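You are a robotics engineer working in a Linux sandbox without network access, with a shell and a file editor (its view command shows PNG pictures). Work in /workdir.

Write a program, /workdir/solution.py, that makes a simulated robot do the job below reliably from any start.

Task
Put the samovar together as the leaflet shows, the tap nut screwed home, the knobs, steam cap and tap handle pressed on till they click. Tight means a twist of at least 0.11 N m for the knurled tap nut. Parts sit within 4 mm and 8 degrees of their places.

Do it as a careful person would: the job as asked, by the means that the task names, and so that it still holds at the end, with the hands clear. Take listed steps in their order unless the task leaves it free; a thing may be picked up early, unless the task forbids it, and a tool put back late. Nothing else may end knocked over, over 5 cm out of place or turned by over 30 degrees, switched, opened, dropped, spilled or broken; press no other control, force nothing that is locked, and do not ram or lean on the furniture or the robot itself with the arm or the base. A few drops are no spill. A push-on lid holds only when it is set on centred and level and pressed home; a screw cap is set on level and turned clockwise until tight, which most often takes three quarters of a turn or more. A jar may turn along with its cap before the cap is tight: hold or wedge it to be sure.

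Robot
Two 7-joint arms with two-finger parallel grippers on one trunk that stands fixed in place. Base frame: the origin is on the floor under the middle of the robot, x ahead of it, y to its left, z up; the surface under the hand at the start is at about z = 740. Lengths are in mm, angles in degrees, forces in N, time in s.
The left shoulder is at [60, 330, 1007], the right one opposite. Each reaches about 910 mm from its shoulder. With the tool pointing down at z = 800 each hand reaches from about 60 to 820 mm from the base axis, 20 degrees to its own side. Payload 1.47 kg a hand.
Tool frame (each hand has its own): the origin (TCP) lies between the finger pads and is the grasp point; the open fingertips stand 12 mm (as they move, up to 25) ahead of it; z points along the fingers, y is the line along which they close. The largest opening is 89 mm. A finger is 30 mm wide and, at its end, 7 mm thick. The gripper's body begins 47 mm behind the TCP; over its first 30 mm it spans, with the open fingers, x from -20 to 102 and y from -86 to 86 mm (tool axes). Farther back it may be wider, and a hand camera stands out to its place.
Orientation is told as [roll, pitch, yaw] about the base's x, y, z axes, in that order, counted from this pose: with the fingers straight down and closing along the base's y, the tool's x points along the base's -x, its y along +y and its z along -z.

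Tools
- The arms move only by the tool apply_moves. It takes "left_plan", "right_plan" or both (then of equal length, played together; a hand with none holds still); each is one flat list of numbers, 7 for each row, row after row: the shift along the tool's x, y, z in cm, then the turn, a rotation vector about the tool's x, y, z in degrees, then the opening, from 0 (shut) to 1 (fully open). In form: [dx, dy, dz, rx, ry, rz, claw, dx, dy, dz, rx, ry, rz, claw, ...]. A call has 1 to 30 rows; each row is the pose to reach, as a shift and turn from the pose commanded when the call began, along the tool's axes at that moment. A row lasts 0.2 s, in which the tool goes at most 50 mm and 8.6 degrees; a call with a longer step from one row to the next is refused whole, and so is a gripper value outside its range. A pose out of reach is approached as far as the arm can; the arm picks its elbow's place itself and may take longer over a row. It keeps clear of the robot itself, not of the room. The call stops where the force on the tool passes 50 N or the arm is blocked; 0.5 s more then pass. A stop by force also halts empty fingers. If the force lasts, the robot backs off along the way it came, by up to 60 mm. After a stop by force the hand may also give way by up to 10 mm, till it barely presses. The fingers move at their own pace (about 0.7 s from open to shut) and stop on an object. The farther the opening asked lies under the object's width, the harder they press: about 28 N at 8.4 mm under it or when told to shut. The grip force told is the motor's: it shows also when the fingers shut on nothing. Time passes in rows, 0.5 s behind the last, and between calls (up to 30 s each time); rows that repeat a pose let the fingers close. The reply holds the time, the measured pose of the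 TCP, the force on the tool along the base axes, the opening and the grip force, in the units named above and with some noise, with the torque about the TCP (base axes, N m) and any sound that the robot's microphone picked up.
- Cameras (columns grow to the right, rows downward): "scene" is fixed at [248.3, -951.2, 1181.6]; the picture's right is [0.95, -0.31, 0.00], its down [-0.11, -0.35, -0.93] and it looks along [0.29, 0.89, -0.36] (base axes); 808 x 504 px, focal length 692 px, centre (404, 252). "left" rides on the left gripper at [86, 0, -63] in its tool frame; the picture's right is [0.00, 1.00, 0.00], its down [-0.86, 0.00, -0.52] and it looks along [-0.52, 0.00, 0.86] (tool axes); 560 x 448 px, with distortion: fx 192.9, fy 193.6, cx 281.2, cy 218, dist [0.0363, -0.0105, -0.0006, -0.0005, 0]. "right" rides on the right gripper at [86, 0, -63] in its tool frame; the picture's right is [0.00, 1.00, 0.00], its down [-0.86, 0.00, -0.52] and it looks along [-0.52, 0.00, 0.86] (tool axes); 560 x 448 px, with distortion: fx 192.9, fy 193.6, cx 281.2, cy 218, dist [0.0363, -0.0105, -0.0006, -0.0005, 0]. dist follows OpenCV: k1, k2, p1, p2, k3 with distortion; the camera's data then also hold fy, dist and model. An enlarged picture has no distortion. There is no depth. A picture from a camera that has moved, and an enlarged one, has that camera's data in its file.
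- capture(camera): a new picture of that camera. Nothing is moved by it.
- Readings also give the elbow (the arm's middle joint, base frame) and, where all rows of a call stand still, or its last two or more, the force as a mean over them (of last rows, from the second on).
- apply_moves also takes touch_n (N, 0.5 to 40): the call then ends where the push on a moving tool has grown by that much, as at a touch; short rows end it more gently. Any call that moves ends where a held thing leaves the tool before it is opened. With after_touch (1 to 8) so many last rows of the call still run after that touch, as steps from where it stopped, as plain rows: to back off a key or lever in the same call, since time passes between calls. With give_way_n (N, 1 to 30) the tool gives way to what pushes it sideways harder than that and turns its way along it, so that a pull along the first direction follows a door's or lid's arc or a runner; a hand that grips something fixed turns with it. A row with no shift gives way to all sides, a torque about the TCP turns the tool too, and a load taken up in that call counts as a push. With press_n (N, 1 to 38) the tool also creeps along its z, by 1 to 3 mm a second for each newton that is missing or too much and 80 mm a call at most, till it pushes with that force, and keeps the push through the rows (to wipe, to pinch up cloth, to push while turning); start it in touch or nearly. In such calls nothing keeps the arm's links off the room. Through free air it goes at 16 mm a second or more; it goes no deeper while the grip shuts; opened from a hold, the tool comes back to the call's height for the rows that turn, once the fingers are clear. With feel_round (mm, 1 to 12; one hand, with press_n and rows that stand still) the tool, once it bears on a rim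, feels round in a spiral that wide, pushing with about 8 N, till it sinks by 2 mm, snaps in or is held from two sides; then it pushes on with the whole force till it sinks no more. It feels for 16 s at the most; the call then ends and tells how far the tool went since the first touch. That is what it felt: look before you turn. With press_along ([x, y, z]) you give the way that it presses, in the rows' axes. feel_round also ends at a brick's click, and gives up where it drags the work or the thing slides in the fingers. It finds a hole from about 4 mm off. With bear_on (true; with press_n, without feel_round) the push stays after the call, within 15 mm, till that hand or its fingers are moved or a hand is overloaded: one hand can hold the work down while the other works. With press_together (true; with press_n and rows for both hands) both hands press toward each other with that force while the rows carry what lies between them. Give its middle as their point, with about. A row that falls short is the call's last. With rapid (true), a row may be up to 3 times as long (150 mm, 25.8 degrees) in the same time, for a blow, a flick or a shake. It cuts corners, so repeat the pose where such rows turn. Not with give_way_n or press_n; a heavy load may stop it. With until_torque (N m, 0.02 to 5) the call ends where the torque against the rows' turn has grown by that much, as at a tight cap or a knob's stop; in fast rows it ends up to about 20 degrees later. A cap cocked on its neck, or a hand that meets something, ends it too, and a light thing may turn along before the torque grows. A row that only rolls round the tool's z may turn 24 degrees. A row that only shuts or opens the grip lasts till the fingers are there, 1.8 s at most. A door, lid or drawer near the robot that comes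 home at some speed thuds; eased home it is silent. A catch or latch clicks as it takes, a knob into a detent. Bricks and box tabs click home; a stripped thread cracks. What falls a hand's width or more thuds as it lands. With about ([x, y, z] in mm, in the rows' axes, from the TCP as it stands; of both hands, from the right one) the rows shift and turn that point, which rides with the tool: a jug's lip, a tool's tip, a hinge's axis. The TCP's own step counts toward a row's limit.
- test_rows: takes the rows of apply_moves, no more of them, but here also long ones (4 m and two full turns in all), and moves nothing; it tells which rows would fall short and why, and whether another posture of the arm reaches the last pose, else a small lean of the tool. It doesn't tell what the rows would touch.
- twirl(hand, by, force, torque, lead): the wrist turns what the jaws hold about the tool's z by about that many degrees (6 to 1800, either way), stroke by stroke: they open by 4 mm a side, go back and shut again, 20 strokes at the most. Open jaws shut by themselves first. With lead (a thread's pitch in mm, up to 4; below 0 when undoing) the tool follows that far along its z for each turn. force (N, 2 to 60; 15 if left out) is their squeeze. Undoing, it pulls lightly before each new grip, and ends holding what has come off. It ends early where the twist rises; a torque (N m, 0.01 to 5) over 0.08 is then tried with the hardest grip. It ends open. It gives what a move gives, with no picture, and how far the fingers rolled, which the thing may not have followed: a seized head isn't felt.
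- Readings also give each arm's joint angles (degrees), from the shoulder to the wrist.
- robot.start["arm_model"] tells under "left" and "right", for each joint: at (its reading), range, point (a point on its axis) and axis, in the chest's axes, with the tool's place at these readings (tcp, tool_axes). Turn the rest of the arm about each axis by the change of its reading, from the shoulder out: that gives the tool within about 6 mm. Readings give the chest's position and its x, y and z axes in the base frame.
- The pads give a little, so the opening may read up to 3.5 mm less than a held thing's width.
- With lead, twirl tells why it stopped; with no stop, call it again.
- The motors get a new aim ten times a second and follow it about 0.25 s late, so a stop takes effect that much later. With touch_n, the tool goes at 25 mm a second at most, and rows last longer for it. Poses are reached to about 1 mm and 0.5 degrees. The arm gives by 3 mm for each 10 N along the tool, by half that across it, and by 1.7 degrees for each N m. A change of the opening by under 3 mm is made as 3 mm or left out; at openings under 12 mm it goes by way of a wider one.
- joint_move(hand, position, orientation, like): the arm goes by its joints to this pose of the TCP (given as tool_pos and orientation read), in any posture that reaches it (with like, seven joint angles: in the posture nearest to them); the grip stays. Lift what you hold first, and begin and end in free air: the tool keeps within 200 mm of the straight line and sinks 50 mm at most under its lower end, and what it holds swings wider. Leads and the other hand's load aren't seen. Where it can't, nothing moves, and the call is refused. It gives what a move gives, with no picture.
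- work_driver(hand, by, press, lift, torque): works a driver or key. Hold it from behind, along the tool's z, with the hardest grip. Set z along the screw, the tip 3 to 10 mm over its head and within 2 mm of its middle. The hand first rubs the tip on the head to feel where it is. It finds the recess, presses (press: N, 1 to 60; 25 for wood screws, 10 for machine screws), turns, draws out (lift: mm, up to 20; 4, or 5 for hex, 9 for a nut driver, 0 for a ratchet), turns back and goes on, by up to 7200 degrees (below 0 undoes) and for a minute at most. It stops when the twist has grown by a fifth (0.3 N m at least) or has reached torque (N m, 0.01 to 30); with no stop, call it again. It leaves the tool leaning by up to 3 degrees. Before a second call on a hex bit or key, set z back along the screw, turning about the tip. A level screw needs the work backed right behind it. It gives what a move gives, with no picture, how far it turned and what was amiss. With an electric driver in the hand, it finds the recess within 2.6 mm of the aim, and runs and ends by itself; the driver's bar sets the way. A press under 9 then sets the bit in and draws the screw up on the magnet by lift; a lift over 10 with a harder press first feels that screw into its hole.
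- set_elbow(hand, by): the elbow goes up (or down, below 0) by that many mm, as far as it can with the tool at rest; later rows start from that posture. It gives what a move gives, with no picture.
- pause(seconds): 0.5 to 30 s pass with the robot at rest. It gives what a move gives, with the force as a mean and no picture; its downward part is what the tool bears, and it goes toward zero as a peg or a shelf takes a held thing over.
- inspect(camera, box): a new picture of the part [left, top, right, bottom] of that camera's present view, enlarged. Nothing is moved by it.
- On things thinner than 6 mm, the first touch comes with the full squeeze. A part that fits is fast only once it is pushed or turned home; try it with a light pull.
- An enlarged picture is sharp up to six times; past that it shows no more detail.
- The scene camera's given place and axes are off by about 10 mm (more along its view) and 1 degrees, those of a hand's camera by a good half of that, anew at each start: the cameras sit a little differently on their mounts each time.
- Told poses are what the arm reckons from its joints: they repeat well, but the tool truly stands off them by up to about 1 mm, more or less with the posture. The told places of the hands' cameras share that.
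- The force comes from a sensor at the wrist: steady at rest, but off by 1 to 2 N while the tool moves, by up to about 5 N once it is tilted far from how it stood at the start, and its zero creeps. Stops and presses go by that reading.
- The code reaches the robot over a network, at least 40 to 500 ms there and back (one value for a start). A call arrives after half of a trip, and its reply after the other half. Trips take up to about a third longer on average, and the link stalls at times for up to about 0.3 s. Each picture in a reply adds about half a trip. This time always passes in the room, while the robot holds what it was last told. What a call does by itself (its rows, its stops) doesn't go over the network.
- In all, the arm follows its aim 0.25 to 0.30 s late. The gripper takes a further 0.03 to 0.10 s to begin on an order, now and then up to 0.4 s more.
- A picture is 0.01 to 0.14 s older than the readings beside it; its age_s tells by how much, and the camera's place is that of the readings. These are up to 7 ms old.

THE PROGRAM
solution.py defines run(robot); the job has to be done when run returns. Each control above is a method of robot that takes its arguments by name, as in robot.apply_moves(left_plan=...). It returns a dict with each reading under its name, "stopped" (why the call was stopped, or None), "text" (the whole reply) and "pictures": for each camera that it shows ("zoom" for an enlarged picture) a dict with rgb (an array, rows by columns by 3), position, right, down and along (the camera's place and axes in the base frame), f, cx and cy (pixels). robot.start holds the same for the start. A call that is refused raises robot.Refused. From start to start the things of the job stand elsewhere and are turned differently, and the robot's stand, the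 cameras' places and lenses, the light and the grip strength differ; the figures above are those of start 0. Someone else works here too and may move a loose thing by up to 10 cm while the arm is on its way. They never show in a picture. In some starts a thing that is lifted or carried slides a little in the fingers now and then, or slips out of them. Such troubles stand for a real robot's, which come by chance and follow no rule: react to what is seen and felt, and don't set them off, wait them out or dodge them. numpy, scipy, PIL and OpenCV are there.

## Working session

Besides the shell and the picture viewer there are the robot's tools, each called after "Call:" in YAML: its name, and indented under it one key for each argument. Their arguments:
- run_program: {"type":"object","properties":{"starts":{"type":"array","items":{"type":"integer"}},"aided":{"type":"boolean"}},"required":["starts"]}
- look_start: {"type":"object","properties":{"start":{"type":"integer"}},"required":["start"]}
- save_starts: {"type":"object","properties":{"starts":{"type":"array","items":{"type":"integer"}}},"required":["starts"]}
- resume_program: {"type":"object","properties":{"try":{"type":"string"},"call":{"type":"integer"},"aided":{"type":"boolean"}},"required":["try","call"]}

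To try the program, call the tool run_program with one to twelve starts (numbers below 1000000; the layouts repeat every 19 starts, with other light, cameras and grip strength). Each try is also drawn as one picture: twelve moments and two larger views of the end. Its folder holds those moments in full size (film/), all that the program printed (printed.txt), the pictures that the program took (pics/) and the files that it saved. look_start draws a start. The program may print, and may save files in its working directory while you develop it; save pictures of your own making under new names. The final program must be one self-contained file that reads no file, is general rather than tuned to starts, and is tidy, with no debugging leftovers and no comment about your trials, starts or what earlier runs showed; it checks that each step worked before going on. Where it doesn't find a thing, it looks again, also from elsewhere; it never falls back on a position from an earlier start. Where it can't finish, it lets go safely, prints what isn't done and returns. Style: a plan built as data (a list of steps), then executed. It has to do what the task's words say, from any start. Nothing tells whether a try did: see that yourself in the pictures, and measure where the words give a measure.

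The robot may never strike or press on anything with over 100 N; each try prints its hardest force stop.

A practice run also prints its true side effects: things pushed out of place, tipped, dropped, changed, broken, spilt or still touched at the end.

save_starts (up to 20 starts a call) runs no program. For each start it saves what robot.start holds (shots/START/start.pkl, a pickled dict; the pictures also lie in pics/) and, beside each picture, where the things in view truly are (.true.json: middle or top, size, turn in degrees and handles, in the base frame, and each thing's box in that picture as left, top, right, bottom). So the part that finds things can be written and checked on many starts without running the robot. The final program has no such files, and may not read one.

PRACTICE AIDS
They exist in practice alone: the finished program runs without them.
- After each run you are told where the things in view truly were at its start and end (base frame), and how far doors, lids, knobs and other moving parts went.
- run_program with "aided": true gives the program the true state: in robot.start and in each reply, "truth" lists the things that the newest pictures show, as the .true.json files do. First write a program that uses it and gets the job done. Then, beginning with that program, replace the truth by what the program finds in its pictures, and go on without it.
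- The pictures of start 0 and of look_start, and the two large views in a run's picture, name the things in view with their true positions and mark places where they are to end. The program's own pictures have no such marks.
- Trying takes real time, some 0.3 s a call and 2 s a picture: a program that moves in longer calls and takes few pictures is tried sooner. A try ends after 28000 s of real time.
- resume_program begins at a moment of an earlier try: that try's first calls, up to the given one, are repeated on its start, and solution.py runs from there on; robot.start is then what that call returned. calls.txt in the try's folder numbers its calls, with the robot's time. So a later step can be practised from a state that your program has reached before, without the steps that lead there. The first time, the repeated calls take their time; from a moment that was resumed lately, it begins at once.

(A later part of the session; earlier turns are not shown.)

```bash
cd /workdir && cat src/g_bench.py src/h_grasp.py
```

```text
# ---------------------------------------------------------------- the bench: what is where

FOUND, CONFIRMED = 0.42, 0.5
LARGE_PARTS = ("lid", "teapot", "fire tube", "crown")
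SURVEY = ((130, 0, 340, 90), (50, 25, 320, -110), (-40, 20, 320, 110), (-125, 12, 320, -110))
WOOD = np.array([195.0, 152.0, 113.0])
LEAFLET_SLOPE, LEAFLET_DEPTH = 1.9, 140.0


class Bench:
    """What the robot knows of the table, and how its hands get about over it."""

    def __init__(self, robot):
        self.hands = [Hand(robot, "left"), Hand(robot, "right")]
        names = sorted(["body"] + [step.part for step in PLAN], key=lambda name: -SHAPES[name].radius)
        self.things = [Thing(name, SHAPES[name], seated=name == "body") for name in names]
        self.body = self.things[0]
        self.fittings = Thing("fittings", FITTINGS)
        self.trays = []
        self.fixtures = [rod(hand.shoulder - 280 * EZ, hand.shoulder + 60 * EZ, 75, PALE).skin(15.0)[0]
                         for hand in self.hands]
        self.bumps = []
        self.parked = set()

    def known(self, *but):
        return [thing for thing in (*self.things, self.fittings)
                if thing.frame is not None and not thing.astray and thing not in but]

    def seated(self, name):
        return next(thing for thing in self.things if thing.seated and thing.name == name)

    def move_samovar(self, motion):
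        for thing in self.things:
            if thing.seated:
                thing.frame = motion @ thing.frame

    def floor(self, points):
        return TABLE_Z + TRAY_FLOOR * np.any([beyond_tray(tray, points) < 0 for tray in self.trays], axis=0)

    def under(self, thing):
        return np.r_[thing.centre[:2], self.floor(thing.centre)]

    def ground(self, thing):
        """Put a loose thing that was seen about at the height of the tray or table right on it."""
        if thing.lean < 2.5:
            thing.frame = turned(thing.frame, thing.centre, swing(thing.frame[:3, 2], EZ))
        height = (thing.cloud[:, 2] - self.floor(thing.centre)).min()
        if -3.5 < height < (2.0 if thing.lean < 2.5 else 0.0):
            thing.frame = shifted(thing.frame, -height * EZ)

    def cloud(self, *but):
        return np.vstack(self.fixtures + self.bumps + [thing.cloud for thing in self.known(*but)])

    def free_spots(self, thing, near):
        """Places with room for the thing, on the trays or on the table between them; best first."""
        spots = np.vstack([carry(tray, grid(110, 22)) for tray in (*self.trays, np.mean(self.trays, axis=0))])
        spots[:, 2] = self.floor(spots)
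        room = KDTree(self.cloud(thing)[:, :2]).query(spots[:, :2])[0]
        need = max(38.0, np.linalg.norm((thing.cloud - thing.centre)[:, :2], axis=1).max() + 10)
        chosen = []
        for k in np.argsort(np.linalg.norm((spots - near)[:, :2], axis=1) / 8 - np.minimum(room, need + 15)):
            if room[k] > need and all(np.linalg.norm(spots[k] - spot) > 60 for spot in chosen):
                chosen.append(spots[k])
        return chosen

    def nearest_hand(self, point):
        return min(self.hands, key=lambda hand: np.linalg.norm(hand.shoulder - point) + 60 * (hand in self.parked))

    def travel(self, hand, goal, margin=10.0, opening=FULL_OPENING):
        """Take the hand to the goal, once the other hand is out of the way."""
        for other in self.hands:
            if other is not hand:
                self.park(other)
        if hand.wound_up and not hand.held:
            self.unwind(hand)
        self.parked.discard(hand)
        self.cross(hand, goal, margin, opening)

    def cross(self, hand, goal, margin, opening=FULL_OPENING):
        """Go up, over all that stands or may have been put near the way, and feel the way down.

        Empty fingers go to the opening on the way.
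        """
        widths = [hand.width] if hand.held else np.linspace(hand.width, opening, 3)
        boxes, cloud = np.vstack([hand_boxes(width) for width in widths]), self.cloud(hand.held)
        load = (carry(hand.hold, hand.held.shape.cloud) if hand.held
                else np.vstack([corners for width in widths for corners in hand_boxes(width)[:2]]))
        boxes = np.vstack([boxes, [[load.min(0), load.max(0)]]])
        tops = [(thing.centre, thing.cloud[:, 2].max()) for thing in self.known(hand.held) if not thing.seated]
        way, heights = hand.way_to(goal), []
        for tool in way:
            top = max([TABLE_Z + TRAY_RIM_Z] + [z for at, z in tops if np.linalg.norm((at - tool[:3, 3])[:2]) < 170])
            lift = needed_lift(tool, boxes, cloud, margin, top + margin - lowest(tool, boxes))
            heights.append(max(tool[2, 3] + lift, hand.least_height(tool)))
        heights = np.max([heights, [*heights[1:], goal[2, 3]], [way[0][2, 3], *heights[:-1]]], axis=0)
        if not hand.held:
            heights = np.maximum(heights, [tool[2, 3] for tool in way])
        heights = np.minimum(np.maximum.accumulate(heights), np.maximum.accumulate(heights[::-1])[::-1])
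        raised = [shifted(tool, (height - tool[2, 3]) * EZ) for tool, height in zip(way, heights)]
        if heights[0] > way[0][2, 3] + 1:
            hand.go(raised[0], near=40.0, rest=0)
        if not hand.held:
            hand.opening = opening
        hand.go(*raised[1:], near=40.0 if heights[-1] > goal[2, 3] + 1 else margin - 7)
        if heights[-1] > goal[2, 3] + 1:
            hand.go(goal, near=margin - 7, touch_n=8.0)

    def park(self, hand):
        if hand not in self.parked:
            wrist = np.clip(hand.wrist_angle(hand.tool), -120, 120)
            rotation = turn(EZ, hand.sign * 30 + 180 - wrist) @ FINGERS_DOWN
            self.cross(hand, pose(hand.shoulder + [270, hand.sign * 155, 70], rotation), 25.0)
            self.parked.add(hand)

    def unwind(self, hand):
        with suppress(Trouble):
            self.park(hand)
        with suppress(hand.robot.Refused):
            hand.unwind()

    def visit(self, hand, point, *how):
        """Take the camera to a viewpoint of that point, or as near over it as there is room."""
        tool = hand.viewpoint(point, *how)
        lift = needed_lift(tool, hand_boxes(FULL_OPENING), self.cloud(hand.held), 24.0, 0.0)
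        self.travel(hand, shifted(tool, lift * EZ), 24.0)

    def round_trip(self, hand, point, distance):
        """Visit three viewpoints round the point, yielding at each."""
        for wrist in np.array([110, 0, -110]) * (1 if hand.wrist_angle(hand.tool) > 0 else -1):
            self.visit(hand, point, distance, wrist)
            yield

    def find_tray(self, hand):
        for ahead, aside in ((390, -30), (500, -30), (300, 60)):
            near = np.r_[hand.shoulder[:2] + [ahead, hand.sign * aside], TABLE_Z]
            self.visit(hand, near, 420, hand.sign * 135)
            middle, _ = tray_region(View(hand.picture((0, 0, 560, 448)), hand.mount, hand.width), near)
            if middle is not None:
                return np.r_[middle, TABLE_Z]
        raise Trouble(f"no tray is to be seen on the {hand.side}")

    def survey(self, hand):
        """Look at this hand's tray from all round; find its camera's true place, and the things."""
        middle, views = self.find_tray(hand), []
        for wrist, pitch, distance, aside in SURVEY:
            self.visit(hand, middle, distance, hand.sign * wrist, pitch, hand.sign * aside)
            views.append(hand.look_round())
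        tray = fit_tray(views, middle[:2])
        if tray is None:
            raise Trouble(f"the tray on the {hand.side} could not be measured")
        self.trays.append(tray)
        ground = carry(tray, grid(200, 4))
        beyond = beyond_tray(tray, ground)
        self.fixtures.append(ground[np.abs(beyond + 3) < 3] + TRAY_RIM_Z * EZ)
        wood = np.vstack([view.sample(view.rgb, view.pixels(ground[(beyond > 10) & view.sees(ground, ())])[None])[0]
                          for view in views])
        hand.mount.balance = WOOD / np.median(wood, axis=0)
        if hand.sign < 0:
            self.fittings.frame = tray @ pose(FITTINGS_AT)
            self.find_leaflet(tray, views)
        parts = [thing for thing in self.things[1:] if (thing.name in LARGE_PARTS) == (hand.sign > 0)]
        standing = [thing for thing in parts
                    if not HOLDS[thing.name].lies and self.locate(thing, views, tray[:3, 3], 240, usual=True)]
        for thing in standing:
            thing.frame[2, 3] = self.floor(thing.centre)
        fit(standing, views, [3, 3, 0.1, 0.1, 0.1, 3], self.known(), reaches=(2.5, 1.5, 1, 1), mount=hand.mount)
        for thing in parts:
            if thing in standing or self.locate(thing, views, tray[:3, 3], 240, usual=True):
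                self.ground(thing)

    def find_leaflet(self, tray, views):
        """Keep clear of the leaflet, which leans away from the pale edge beyond the tray."""
        ground = carry(tray, grid(360, 6) + [525, 0, 0])
        seen = np.array([view.sees(ground, ()) for view in views])
        pale = np.array([view.colour_distance(ground, PALE) == 0 for view in views])
        paper = ((pale | ~seen).all(0) & seen.any(0)).reshape(121, 121).astype(np.uint8)
        count, patches, sizes, _ = cv2.connectedComponentsWithStats(paper)
        for k in range(1, count):
            rows, columns = np.nonzero(patches == k)
            if sizes[k, cv2.CC_STAT_AREA] > 60 and np.abs(columns[rows < 50] - 60).min(initial=60) < 25:
                depth = 6.0 * np.maximum.accumulate(patches == k).cumsum(0).ravel()
                self.fixtures.append((ground + np.outer(depth, LEAFLET_SLOPE * EZ))[(depth > 0) & (depth < LEAFLET_DEPTH)])

    def locate(self, thing, views, middle, half, usual):
        """Search the views for the thing, lying the usual way or any way; tells whether it is found."""
        tilts = [turn(EX, HOLDS[thing.name].lies if thing.name in HOLDS else 0)] if usual else resting_ways(thing.shape)
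        others = [other for other in self.known(thing) if not (thing.seated and other.seated)]
        found = search(thing, views, tilts, middle, half, self.floor, others)
        if found and found[0][0] > FOUND:
            thing.frame, thing.astray = found[0][1], False
            return True
        return False

    def samovar(self):
        """The body and all that sits on it, as one thing."""
        if self.body.frame is None:
            return self.body
        lathes = [lathe.moved(inverse(self.body.frame) @ thing.frame)
                  for thing in self.things if thing.seated for lathe in thing.shape.lathes]
        return Thing("body", Shape(*lathes), self.body.frame, seated=True)

    def find_body(self):
        """Find the samovar between the trays, and measure it and its lid's turn in views that hold all of it."""
        between = np.mean([tray[:3, 3] for tray in self.trays], axis=0) + 60 * EX
        samovar, hand, views = self.samovar(), self.nearest_hand(between), []
        for _ in self.round_trip(hand, between + samovar.shape.centre, 330):
            views.append(hand.look_round())
            if len(views) > 1 and self.locate(samovar, views, between, 160, usual=True):
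                self.ground(samovar)
                self.move_samovar(samovar.frame @ inverse(self.body.frame))
                for lid in (thing for thing in self.things if thing.seated and thing.name == "lid"):
                    settle(lid, views, [1, 1, 0.01, 0.01, 0.01, 3], self.known(lid), half=1.0,
                           turns=[turn(EZ, angle) for angle in range(-40, 41, 2)])
                return
        raise Trouble("the samovar's body is not to be seen")

    def study(self, thing, hand):
        """Look at the thing closely from three sides; tells whether it is about where it was thought."""
        views = [hand.look_at(thing.cloud, 14.0)
                 for _ in self.round_trip(hand, thing.centre, 140 + thing.shape.radius)]
        seen = thing.at(thing.frame)
        turns = [turn(axis, angle) for axis in (EX, EY, EZ) for angle in (-14, -7, 7, 14)]
        if settle(seen, views, ANY_WAY, self.known(thing), half=5.0, turns=[np.eye(3), *turns]) < CONFIRMED:
            return False
        thing.frame, thing.astray = seen.frame, False
        self.ground(thing)
        return True

    def search_round(self, thing, middle, half):
        """Look round a place from three sides; tells whether the thing is found there."""
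        middle = np.r_[middle[:2], TABLE_Z]
        hand = self.nearest_hand(middle)
        views = [hand.look_round() for _ in self.round_trip(hand, middle, half + 120)]
        return any(self.locate(thing, views, middle, half, usual) and self.study(thing, hand) for usual in (True, False))

    def look_for(self, thing):
        """Search for a thing that is not where it was: near there first, then over the trays and between."""
        places = [(tray[:3, 3], 240) for tray in self.trays[::1 if thing.name in LARGE_PARTS else -1]]
        places.insert(1, ((places[0][0] + places[1][0]) / 2, 240))
        if thing.frame is not None:
            places.insert(0, (thing.centre, 160))
        if not any(self.search_round(thing, middle, half) for middle, half in places):
            thing.frame, thing.astray = None, False
            raise Trouble(f"the {thing.name} is not to be seen")


# ---------------------------------------------------------------- choosing a grasp

LARGEST_TURN = 95.0
EASY, AWKWARD = 5.5, 8.0

# Choices, each led by its cost: how far the tool leans; how much wider the fingers open, how much higher they grip.
LEANS = ((0, 0), (2, 10), (3.6, 18), (5, 25), (6.4, 32))
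TURNING_LEANS = ((0, 35), (0, 60), (0.5, 33), (0.5, 62), (0.5, 38), (0.5, 57), (1, 45), (1, 20))
SQUEEZES = ((0, 20, 0), (1.2, 10, 0), (2.5, 14, 3), (4.5, 9, 3), (7, 5, 0), (9, 5, 3))


@dataclass
class Transfer:
    """A way to take a thing to a goal.  grasp is the tool's pose in the thing's frame."""
    cost: float
    hand: Hand
    thing: Thing
    grasp: np.ndarray
    width: float
    opening: float
    goal: np.ndarray


class Surroundings:
    """What stands round a place, and what it costs a hand to come straight down there."""

    def __init__(self, bench, thing, place, above=-np.inf):
        cloud = bench.cloud(thing)
        self.cloud = cloud[(np.linalg.norm(cloud[:, :2] - place[:2], axis=1) < 380) & (cloud[:, 2] > above)]
        self.floor, self.costs = bench.floor(place), {}

    def cost(self, hand, tool, opening, hover=20.0):
        key = hand, opening, tuple(np.rint(tool[:3].ravel() * 50))
        if key not in self.costs:
            strain = max(hand.strain(tool), hand.strain(shifted(tool, hover * EZ)))
            self.costs[key] = strain if strain == np.inf else strain + self.crowding(hand, tool, opening)
        return self.costs[key]

    def lets_shut(self, tool, opening, width):
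        """Whether nothing else lies where the pads pass as they shut."""
        tip = tip_ahead(width)
        swept = np.sort([[(-16, side * (width / 2 + 1.5), tip - 38), (16, side * (opening / 2 + 2), tip + 0.5)]
                         for side in (-1, 1)], axis=1)
        return needed_lift(tool, swept, self.cloud, 0.0, 0.0) <= 0

    def crowding(self, hand, tool, opening):
        wrist = local(tool, hand.wrist(tool))
        boxes = np.vstack([hand_boxes(opening), [[wrist - 50, wrist + 50]]])
        if tool[2, 2] < -0.45 and lowest(tool, boxes) > self.floor - 0.5:
            for margin, penalty in ((12.0, 0), (6.0, 0.7), (3.0, 2), (1.0, 5)):
                if needed_lift(tool, boxes, self.cloud, margin, 0.0) <= 0:
                    return penalty + angle_between(tool[:3, 2], -EZ) / 30 + 12 * abs(tool[2, 1])
        return np.inf


def standing_grasps(thing, lean):
    """The ways to take an upright thing with the tool leaning so much: cost, grasp and width."""
    hold = HOLDS[thing.name]
    for pitch, azimuth in product(sorted({-lean, lean}), range(0, 360, 180 if hold.symmetry == 180 else ROUND)):
        rotation = turn(EZ, azimuth) @ turn(EY, pitch) @ FINGERS_DOWN
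        rim = np.sign(pitch) * min(8.0, lean / 3) * (hold.high - hold.low < 13)
        tips = (hold.low + (14 - abs(rim)) * np.sin(np.radians(lean))) * EZ + rim * rotation[:, 0]
        yield 0.0, pose(tips - tip_ahead(hold.width) * rotation[:, 2], rotation), hold.width


def lying_grasps(thing, lean, goal):
    """The ways to take a lying thing, as deep between the pads as the floor allows, here and at the goal."""
    hold, (across, deep) = HOLDS[thing.name], (grid(14, 0.5) + [0, 14, 0]).T[:2]
    ways = hold.lying or [(0, (hold.low + hold.high) / 2, 0, hold.width, 0)]
    for way, pitch, flip in product(ways[:1] if lean > 18 else ways, sorted({-lean, lean}), (0, 180)):
        cost, along, beside, width, yaw = way
        level = thing.frame[:3, :3].T @ turn(EZ, heading(thing.frame[:3, 2]))
        rotation = level @ turn(EZ, yaw + flip) @ turn(EY, pitch) @ FINGERS_DOWN
        tips = along * EZ + beside * level[:, 1] + np.c_[across, deep] @ rotation.T[[0, 2]]
        depth = np.minimum(np.minimum(15 - np.abs(across), deep), 7) - (np.abs(across) + deep) / 100
        for up in (thing.frame[2, :3], goal[2, :3]):
            depth[tips @ up - 15.5 * abs(up @ rotation[:, 0]) < (thing.shape.cloud @ up).min() + 0.6] = 0
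        if depth.max() > 1.5:
            grasp = pose(tips[depth.argmax()] - tip_ahead(width) * rotation[:, 2], rotation)
            yield cost + 3 * max(0.0, 2.5 - depth.max()), grasp, width


def best_put(there, hand, grasp, width, goals, wrist, hover):
    """The cheapest of the goals for a hand with that grasp, and its cost."""
    costs = [there.cost(hand, goal @ grasp, min(width + 10, FULL_OPENING), hover) for goal in goals]
    costs = [cost if cost == np.inf else cost + abs(hand.wrist_angle(goal @ grasp) - wrist) / 150
             for cost, goal in zip(costs, goals)]
    return min(costs), goals[int(np.argmin(costs))]


def round_goal(bench, thing, goal):
    return Surroundings(bench, thing, thing.at(goal).centre, thing.at(goal).cloud[:, 2].min() + 4)


def plan_transfer(bench, thing, goals, hover=20.0, limit=np.inf):
    """The cheapest way to take the thing from where it is to one of the goals; None if all cost over the limit."""
    if HOLDS[thing.name].symmetry == ROUND and thing.lean > 20:
        thing.frame = thing.frame @ pose(rotation=turn(EZ, heading(thing.frame[2, :3]) - 90))
    goals = goals()
    here, there = Surroundings(bench, thing, thing.centre), round_goal(bench, thing, goals[0])
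    upright, best = thing.lean < 45, None
    turning = not upright and abs(thing.at(goals[0]).lean - thing.lean) > 30
    leans = TURNING_LEANS if turning else LEANS
    grasps = {lean: list(standing_grasps(thing, lean) if upright else lying_grasps(thing, lean, goals[0]))
              for _, lean in leans}
    for (squeeze, spare, higher), (slant, lean), hand in product(SQUEEZES, leans, bench.hands):
        for rank, grasp, width in () if turning and higher else grasps[lean]:
            rank += squeeze + slant + 0.5 * (hand in bench.parked)
            if rank < limit:
                grasp, opening = shifted(grasp, higher * thing.frame[2, :3]), min(width + spare, FULL_OPENING)
                cost = rank + here.cost(hand, thing.frame @ grasp, opening)
                if cost < limit and here.lets_shut(thing.frame @ grasp, opening, width):
                    wrist = hand.wrist_angle(thing.frame @ grasp)
                    put, goal = best_put(there, hand, grasp, width, goals, wrist, hover)
                    cost += put + abs(wrist - hand.wrist_angle(hand.tool)) / 300
                    if cost < limit:
                        best, limit = Transfer(cost, hand, thing, grasp, width, opening, goal), cost
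    return best


def lies_wrong(thing, seat):
    return abs(thing.lean - thing.at(seat).lean) > 45


def plan_advance(bench, thing, seat, hover, spots=4, limit=np.inf):
    """The transfer to the seat or, for a thing that lies, the one that stands it up on the tray; or None."""
    if not lies_wrong(thing, seat):
        return plan_transfer(bench, thing, lambda: seatings(thing, seat), hover, limit)
    transfers = [plan_transfer(bench, thing, lambda: restings(thing, spot, LARGEST_TURN), limit=limit)
                 for spot in [bench.under(thing), *bench.free_spots(thing, thing.centre)[:spots]]]
    return min(filter(None, transfers), key=lambda transfer: transfer.cost, default=None)


def plan_detour(bench, thing, seat, hover, direct):
    """A move to a free spot from which the thing is got on more easily; else the direct transfer."""
    best, worst_leg = direct, direct.cost - 2.5 if direct else np.inf
    alike = HOLDS[thing.name].symmetry == ROUND and thing.lean < 20
    for spot in bench.free_spots(thing, (2 * thing.centre + seat[:3, 3]) / 3)[:14]:
        for turns in [slice(None)] if alike else [slice(k, k + 1) for k in range(0, 360 // ROUND, 2)]:
            first = worst_leg > EASY and plan_transfer(bench, thing, lambda: restings(thing, spot)[turns], limit=worst_leg)
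            if first:
                frame, thing.frame = thing.frame, first.goal
                second = plan_advance(bench, thing, seat, hover, spots=0, limit=worst_leg)
                thing.frame = frame
                if second:
                    best, worst_leg = first, max(first.cost, second.cost) - 0.5
    return best


def plan_clearing(bench, thing):
    """A move that takes a close neighbour away from the thing, or None."""
    def gap(other):
        return np.linalg.norm((other.cloud - thing.centre)[:, :2], axis=1).min() - other.shape.height / 2

    for other in sorted(bench.known(thing, bench.fittings), key=gap):
        for spot in bench.free_spots(other, other.centre) if gap(other) < 80 and not other.seated else ():
            if np.linalg.norm(spot - thing.centre) > 180:
                transfer = plan_transfer(bench, other, lambda: restings(other, spot))
                if transfer:
                    return transfer
    return None


def like(thing, frame):
    """The frame; for a round thing, spun about its axis to be as like the thing's own as can be."""
    if HOLDS[thing.name].symmetry != ROUND:
        return frame
    return pose(frame[:3, 3], swing(thing.frame[:3, 2], frame[:3, 2]) @ thing.frame[:3, :3])


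def seatings(thing, seat):
    """All poses in which the thing fills that seat."""
    flips = [pose()] + [pose(thing.shape.height * EZ, turn(EX, 180))] * (thing.name == "grip")
    return [seat @ flip @ pose(rotation=turn(EZ, angle))
            for flip in flips for angle in range(0, 360, HOLDS[thing.name].symmetry)]


def restings(thing, spot, raised=0.0):
    """Poses of the thing on a spot, turned all round, with its axis raised by up to that many degrees."""
    axis = unit(np.cross(thing.frame[:3, 2], EZ)) if thing.lean < 179 else thing.frame[:3, 0]
    tipped = thing.at(turned(thing.frame, thing.centre, turn(axis, min(raised, thing.lean))))
    frame = shifted(tipped.frame, spot - np.r_[tipped.centre[:2], tipped.cloud[:, 2].min()])
    return [turned(frame, spot, turn(EZ, yaw)) for yaw in range(0, 360, ROUND)]


def plan_work(bench, thing, height, opening, sweep=0):
    """A hand, and its pose with the fingertips at that height on a seated part, free to turn clockwise."""
    tips = carry(thing.frame, height * EZ)
    there, best = Surroundings(bench, thing, tips, tips[2]), (np.inf, None, None)
    for (rank, lean), hand, side in product(LEANS, bench.hands, (-1, 1)):
        for azimuth in range(0, 360, 10) if rank < best[0] else ():
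            slant = turn(EY, side * lean) @ FINGERS_DOWN
            grasp = pose(6 * np.sin(np.radians(lean)) * EZ - tip_ahead(opening) * slant[:, 2], slant)
            tools = [pose(tips, bench.body.frame[:3, :3] @ turn(EZ, azimuth - angle)) @ grasp
                     for angle in range(0, sweep + 1, 10)]
            cost = (rank + np.mean([there.cost(hand, tool, opening) for tool in tools]) + 2 * (hand in bench.parked)
                    + abs(hand.wrist_angle(tools[0]) - hand.wrist_angle(hand.tool)) / (300 + 10 * sweep))
            if cost < best[0]:
                best = cost, hand, tools[0]
    if best[1] is None:
        raise Trouble(f"no hand can work on the {thing.name}")
    return best[1:]
```

```bash
cd /workdir && cat src/i_job.py
```

```text
# ---------------------------------------------------------------- doing the steps

ATTEMPTS = 12
PROUD_MM, PLACED_MM, PLACED_DEGREES = 2.0, 3.4, 6.5
GLIMPSED = 0.33
PECKS = (0.7, 1.6, 2.8)
THREAD_PITCH, STROKE, MOST_STROKES, TIGHT = 2.0, 100, 22, 0.16
CLICK_FORCE = 42.0


class Assembly:
    def __init__(self, robot):
        self.bench = Bench(robot)
        self.troubles = (Trouble, robot.Refused)

    def persist(self, action, *arguments):
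        """Do the action; after a trouble, get clear and begin it anew."""
        for _ in range(ATTEMPTS):
            try:
                return action(*arguments)
            except self.troubles as trouble:
                reason = str(trouble)
                print(f"Trouble: {reason}")
            self.get_clear()
        raise Trouble(reason)

    def get_clear(self):
        """Lift the working hand, and put by what it holds."""
        for hand, again in product(self.bench.hands, range(3)):
            with suppress(*self.troubles):
                if hand not in self.bench.parked and not again:
                    hand.creep(20.0, 10.0)
                if hand.cramped:
                    self.bench.unwind(hand)
                if hand.held:
                    self.put_by(hand)

    def prepare(self):
        bench = self.bench
        for hand in bench.hands:
            self.persist(bench.survey, hand)
        self.persist(bench.find_body)
        for thing in bench.things:
            if thing.frame is None:
                with suppress(Trouble):
                    bench.look_for(thing)

    def do(self, step):
        thing = self.persist(self.place, step)
        self.bench.bumps.clear()
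        if step.fasten:
            self.persist(getattr(self, step.fasten), step, thing)

    def withdraw(self):
        for hand in self.bench.hands:
            with suppress(Trouble):
                self.persist(self.bench.park, hand)

    # -------- where a part belongs

    def seat_of(self, step):
        return self.bench.seated(step.on).frame @ step.seat

    def aim(self, step, thing, height):
        """The pose at that height over the seat that is nearest to how the part is turned now."""
        goal = max(seatings(thing, self.seat_of(step)), key=lambda frame: (frame * thing.frame)[:3, :3].sum())
        return shifted(like(thing, goal), height * EZ)

    def proud(self, step, thing):
        """How far the part stands above where it should come to rest."""
        return (thing.centre - thing.at(self.aim(step, thing, step.loose)).centre)[2]

    def sits(self, step, thing):
        goal = thing.at(self.aim(step, thing, step.loose))
        return (np.linalg.norm(thing.centre - goal.centre) < PLACED_MM
                and np.linalg.norm(difference(thing.frame, goal.frame)[3:]) < PLACED_DEGREES)

    # -------- from the tray to the seat

    def place(self, step):
        thing = self.part_for(step)
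        if not self.sits(step, thing):
            transfer = self.way_for(step, thing)
            hand = transfer.hand
            self.pick(transfer)
            self.bring(step, hand, transfer.goal)
            self.set_in(step, hand)
            self.let_go(hand)
            if not hand.clicks:
                self.check(step, thing, hand)
        thing.frame, thing.seated, thing.astray = self.seat_of(step), True, False
        return thing

    def part_for(self, step):
        """A loose part of the step's kind; one that was lost over its seat may have dropped into it."""
        bench, seat = self.bench, self.seat_of(step)
        loose = [thing for thing in bench.things if thing.name == step.part and not thing.seated]
        for thing in loose:
            if thing.astray and np.linalg.norm((thing.frame - seat)[:2, 3]) < 40:
                thing.frame = self.aim(step, thing, step.loose)
                bench.study(thing, bench.nearest_hand(thing.centre))
            if thing not in bench.known():
                bench.look_for(thing)
        return min(loose, key=lambda thing: np.linalg.norm(thing.centre - seat[:3, 3]))

    def way_for(self, step, thing):
        """A way to take the part to its seat; first it is stood up, or things are rearranged, if need be."""
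        bench, seat = self.bench, self.seat_of(step)
        if lies_wrong(thing, seat) and not bench.study(thing, bench.nearest_hand(thing.centre)):
            bench.look_for(thing)
        for _ in range(6):
            transfer = plan_advance(bench, thing, seat, step.hover)
            if transfer is None or transfer.cost > AWKWARD:
                transfer = plan_detour(bench, thing, seat, step.hover, transfer) or plan_clearing(bench, thing)
            if transfer is None:
                break
            if transfer.thing is thing and self.sits(step, thing.at(shifted(transfer.goal, step.loose * EZ))):
                return transfer
            self.pick(transfer)
            self.put_down(transfer.hand, transfer.goal)
        bench.bumps.clear()
        thing.astray = True
        raise Trouble(f"no hand can take the {thing.name} to its place")

    def pick(self, transfer):
        bench, hand, thing = self.bench, transfer.hand, transfer.thing
        tool = thing.frame @ transfer.grasp
        clear = thing.cloud[:, 2].max() + 14 - lowest(tool, hand_boxes(transfer.opening))
        bench.travel(hand, shifted(tool, clear * EZ), 15.0, transfer.opening)
        seen, doubt = thing.at(thing.frame), 3.0 if tool[2, 2] < -0.9 else 0.7
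        spread = [doubt, doubt, 0.05, 0.1, 0.1, 3.0] if thing.lean < 2.5 else [doubt, doubt, 0.3, 1.0, 1.0, 3.0]
        if settle(seen, [hand.look_at(thing.cloud, 14.0)], spread, bench.known(thing), half=2 * doubt) < FOUND:
            thing.astray = True
            raise Trouble(f"the {thing.name} is no longer where it was")
        thing.frame = like(thing, seen.frame)
        tool = thing.frame @ transfer.grasp
        if hand.move(shifted(tool, (clear - 8) * EZ), tool, touch_n=8.0, rest=1) and hand.tool[2, 3] > tool[2, 3] + 3:
            bench.bumps.append(carry(hand.tool, [(0, side * (hand.width / 2 + 5), tip_ahead(hand.width))
                                                 for side in (-1, 1)]))
            thing.astray = True
            raise Trouble(f"something is in the fingers' way at the {thing.name}")
        hand.open_to(0)
        hold = inverse(hand.tool) @ thing.frame
        seen = thing.at(hand.tool @ shifted(hold, -carry(hold, thing.shape.centre)[1] * EY))
        view = hand.look_at(seen.cloud)
        if (abs(hand.width - transfer.width + 0.5) > 3.0
                or settle(seen, [view], spread, bench.known(thing), half=doubt) < GLIMPSED):
            hand.open_to(transfer.opening)
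            thing.astray = True
            raise Trouble(f"the fingers missed the {thing.name}")
        hand.held, hand.hold, hand.gap = thing, inverse(view.tool) @ like(thing, seen.frame), hand.width
        hand.rise(15)

    def follow_slide(self, hand, view):
        """Take note if the view shows that the held part has slid or swung between the pads."""
        thing, others, across = hand.held, self.bench.known(hand.held), view.tool[:3, 1]
        down = unit(across * across[2] - EZ)
        pads = pose(carry(view.tool, (tip_ahead(hand.width) - 8) * EZ), np.c_[np.cross(across, down), across, down])
        still, slid = thing.at(view.tool @ hand.hold), thing.at(view.tool @ hand.hold)
        fit([still], [view], [0.2] * 6, others, reaches=(0.7, 0.4))
        score = settle(slid, [view], [0.5, 0.1, 4.0, 0.2, 4.0, 0.5], others, half=9.0, axes=(down,),
                       turns=[turn(across, angle) for angle in (0, -4, 4, -8, 8, -12, 12)], pivot=pads)
        if (score > max(GLIMPSED, (likeness(still, [view], others) or 1.0) + 0.09)
                and np.linalg.norm(slid.cloud - still.cloud, axis=1).mean() > 1.0):
            hand.hold = inverse(view.tool) @ like(still, slid.frame)
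        thing.frame = hand.tool @ hand.hold

    def see_base(self, step, view):
        """Bring the samovar's place up to date by the thing that the part goes on; tells whether it is seen."""
        base = self.bench.seated(step.on)
        seen, play = base.at(base.frame), {"body": 4, "lid": 8}.get(base.name, 0)
        if settle(seen, [view], [2.0, 2.0, 0.01, 0.01, 0.01, 0.01 + play / 4], self.bench.known(base), half=4.0,
                  turns=[turn(EZ, angle) for angle in range(-play, play + 1)]) < GLIMPSED:
            return False
        motion = seen.frame @ inverse(base.frame) if base.name == "body" else pose((seen.frame - base.frame)[:3, 3])
        self.bench.move_samovar(motion)
        base.frame = seen.frame
        return True

    def bring(self, step, hand, goal):
        """Carry the held part to where the camera sees its seat."""
        bench, thing, base = self.bench, hand.held, self.bench.seated(step.on)
        for _ in range(2):
            over = self.aim(step, thing.at(goal), step.hover) @ inverse(hand.hold)
            side = min((-1, 1), key=lambda side: np.linalg.norm(over[:3, 3] + side * over[:3, 1] - hand.shoulder))
            bench.travel(hand, shifted(over, side * step.aside * over[:3, 1] + base.frame[:3, :3] @ step.slide))
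            if step.aside:
                view = hand.look_at(carry(base.frame, base.shape.lathes[0].corners(20.0)))
            else:
                view = self.look_ahead(step, hand)
            if self.see_base(step, view):
                return
            hand.creep(20.0, 10.0)
            bench.find_body()
        raise Trouble(f"the place of the {thing.name} is not to be seen")

    def look_ahead(self, step, hand):
        """A view of the held part and of its seat."""
        thing = hand.held
        view = hand.look_at(np.vstack([thing.cloud, thing.at(self.aim(step, thing, 0)).cloud]),
                            40.0 if thing.name == "fire tube" else 8.0)
        self.follow_slide(hand, view)
        return view

    def line_up(self, step, hand):
        """Bring the held part over its seat, looking again after each move."""
        thing = hand.held
        for _ in range(3):
            if np.abs(difference(self.aim(step, thing, step.hover), thing.frame)).max() < 3.0:
                return
            hand.go(self.aim(step, thing, step.hover) @ inverse(hand.hold), pace=0.4)
            view = self.look_ahead(step, hand)
            if not step.aside:
                self.see_base(step, view)

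    def lower(self, step, hand, force, aside, hop=0.0):
        """Lower the held part gently, a little aside and after a hop; tells whether it got down to its seat."""
        thing = hand.held
        tools = [shifted(self.aim(step, thing, step.loose + height), aside) @ inverse(hand.hold)
                 for height in (self.proud(step, thing) + hop, -3.0)]
        hand.move(*[shifted(hand.tool, hop * EZ)] * (hop > 0), *tools, touch_n=force, pace=0.06, rest=0)
        return hand.clicks or self.proud(step, thing) < PROUD_MM

    def set_in(self, step, hand):
        """Lower the held part into its seat; where it catches, try in wider and wider rings round it."""
        thing = hand.held
        for radius in PECKS:
            self.line_up(step, hand)
            if self.lower(step, hand, 3.0, 0.0) or self.lower(step, hand, 8.0, 0.0):
                return
            self.look_ahead(step, hand)
            for angle in (0, 180, 60, 240, 120, 300):
                if self.lower(step, hand, 5.0, radius * turn(EZ, angle)[:, 0], hop=2.5):
                    return
        slide = self.bench.seated(step.on).frame[:3, :3] @ step.slide
        over = self.aim(step, thing, step.hover) @ inverse(hand.hold)
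        hand.go(over, shifted(over, slide), pace=0.3)
        raise Trouble(f"the {thing.name} does not go into its place")

    def let_go(self, hand):
        hand.held = None
        hand.open_to(hand.width + 11)
        hand.rise(30)

    def check(self, step, thing, hand):
        """Look whether the part that was felt to rest in its seat is there; in doubt, from all sides."""
        bench, seat = self.bench, self.aim(step, thing, step.loose)
        thing.frame = seat
        view = hand.look_at(thing.cloud, 12.0)
        if settle(thing, [view], [2, 2, 0.3, 1, 1, 3], bench.known(thing), half=3.0) > FOUND and self.sits(step, thing):
            return
        thing.frame = seat
        bench.find_body()
        thing.frame = seat = self.aim(step, thing, step.loose)
        if not bench.study(thing, hand) and not bench.search_round(thing, thing.centre, 200):
            thing.frame = seat
        if not self.sits(step, thing):
            raise Trouble(f"the {thing.name} does not sit in its place")

    # -------- onto the tray

    def put_down(self, hand, goal):
        bench, thing = self.bench, hand.held
        bench.travel(hand, shifted(goal, 15 * EZ) @ inverse(hand.hold))
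        self.follow_slide(hand, hand.look_at(thing.cloud))
        hand.creep(bench.floor(thing.centre) - thing.cloud[:, 2].min() - 4.0, 2.5)
        self.let_go(hand)
        if thing.lean < 15:
            thing.frame = restings(thing, np.r_[thing.frame[:2, 3], bench.floor(thing.centre)], 15)[0]
        if not bench.study(thing, hand):
            bench.look_for(thing)

    def put_by(self, hand):
        """Put the held part down on a free spot."""
        bench, thing = self.bench, hand.held
        for spot in bench.free_spots(thing, thing.centre):
            goals = restings(thing, spot, 45 * (thing.lean < 45))
            cost, goal = best_put(round_goal(bench, thing, goals[0]), hand, inverse(hand.hold), hand.width, goals,
                                  hand.wrist_angle(hand.tool), 20.0)
            if cost < np.inf:
                self.put_down(hand, goal)
                return

    # -------- fastening

    def click(self, step, thing):
        """Press on the part with the shut fingertips, harder and harder, till it is heard to click."""
        bench = self.bench
        if not any(hand.clicks for hand in bench.hands):
            hand, tool = plan_work(bench, thing, thing.shape.height, 0.0)
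            bench.travel(hand, shifted(tool, 12 * EZ), opening=0.0)
            rest = hand.force
            hand.creep(-20.0, 3.0)
            for _ in range(14):
                push = hand.force - rest
                if hand.clicks or np.linalg.norm(push) > CLICK_FORCE:
                    break
                sink = np.clip((CLICK_FORCE + 2 - np.linalg.norm(push)) * 0.3, 1.0, 5.0)
                if hand.move(shifted(hand.tool, [*(0.15 * push[:2]), -sink]), pace=0.06):
                    break
            hand.rise(50)
        if not any(hand.clicks for hand in bench.hands):
            raise Trouble(f"the {thing.name} has not clicked")
        for hand in bench.hands:
            hand.clicks = 0

    def screw(self, step, thing):
        """Turn the nut clockwise, stroke by stroke, till the wrist feels that it is tight."""
        bench, width = self.bench, HOLDS[thing.name].width
        hand, tool = plan_work(bench, thing, HOLDS[thing.name].low, width + 10, STROKE)
        axis = thing.frame[:3, 3]

        def at(angle, sunk):
            return shifted(turned(tool, axis, turn(EZ, -angle)), (step.loose - min(sunk, step.loose)) * EZ)

        bench.travel(hand, at(0, thing.sunk), opening=width + 10)
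        for _ in range(MOST_STROKES):
            rest = hand.twist(axis)
            hand.open_to(0)
            if abs(hand.width - width) > 3.0:
                hand.open_to(width + 10)
                raise Trouble(f"the fingers missed the {thing.name}")
            hand.move(*[at(angle, thing.sunk + 1.5) for angle in range(5, STROKE + 1, 5)], until_torque=0.09)
            angle = -difference(hand.tool, tool)[5]
            thing.sunk += THREAD_PITCH * angle / 360
            tight = angle < STROKE - 4 or hand.twist(axis) - rest > 0.06
            hand.open_to(width + 10)
            hand.go(*[at(back, thing.sunk) for back in np.linspace(angle, 0, int(angle / 7.5) + 2)[1:]])
            if tight and self.tighten(hand, [at(angle, thing.sunk) for angle in range(4, 64, 4)], axis):
                hand.rise(45)
                return
        raise Trouble(f"the {thing.name} does not get tight")

    def tighten(self, hand, tools, axis):
        """Turn on in small steps; tells whether the twist held at more than is asked for."""
        start, opening, rest, twists = hand.tool, hand.opening, hand.twist(axis), [0.0]
        hand.open_to(0)
        for tool in tools:
            hand.move(tool)
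            twists.append(hand.twist(axis) - rest)
            if min(twists[-2:]) > TIGHT or len(twists) > 3 and max(twists[-3:]) < 0.06:
                break
        hand.open_to(opening)
        if np.mean(twists[-2:]) > TIGHT or len(twists) > len(tools) and np.mean(twists[-8:]) > 0.12:
            return True
        hand.go(start)
        return False


def run(robot):
    assembly, remaining = Assembly(robot), list(PLAN)
    try:
        assembly.prepare()
        while remaining:
            assembly.do(remaining[0])
            remaining.pop(0)
        print("The samovar is put together.")
    except Trouble as trouble:
        print(f"Given up: {trouble}.  Not done: {', '.join(step.part for step in remaining)}.")
    assembly.withdraw()
```

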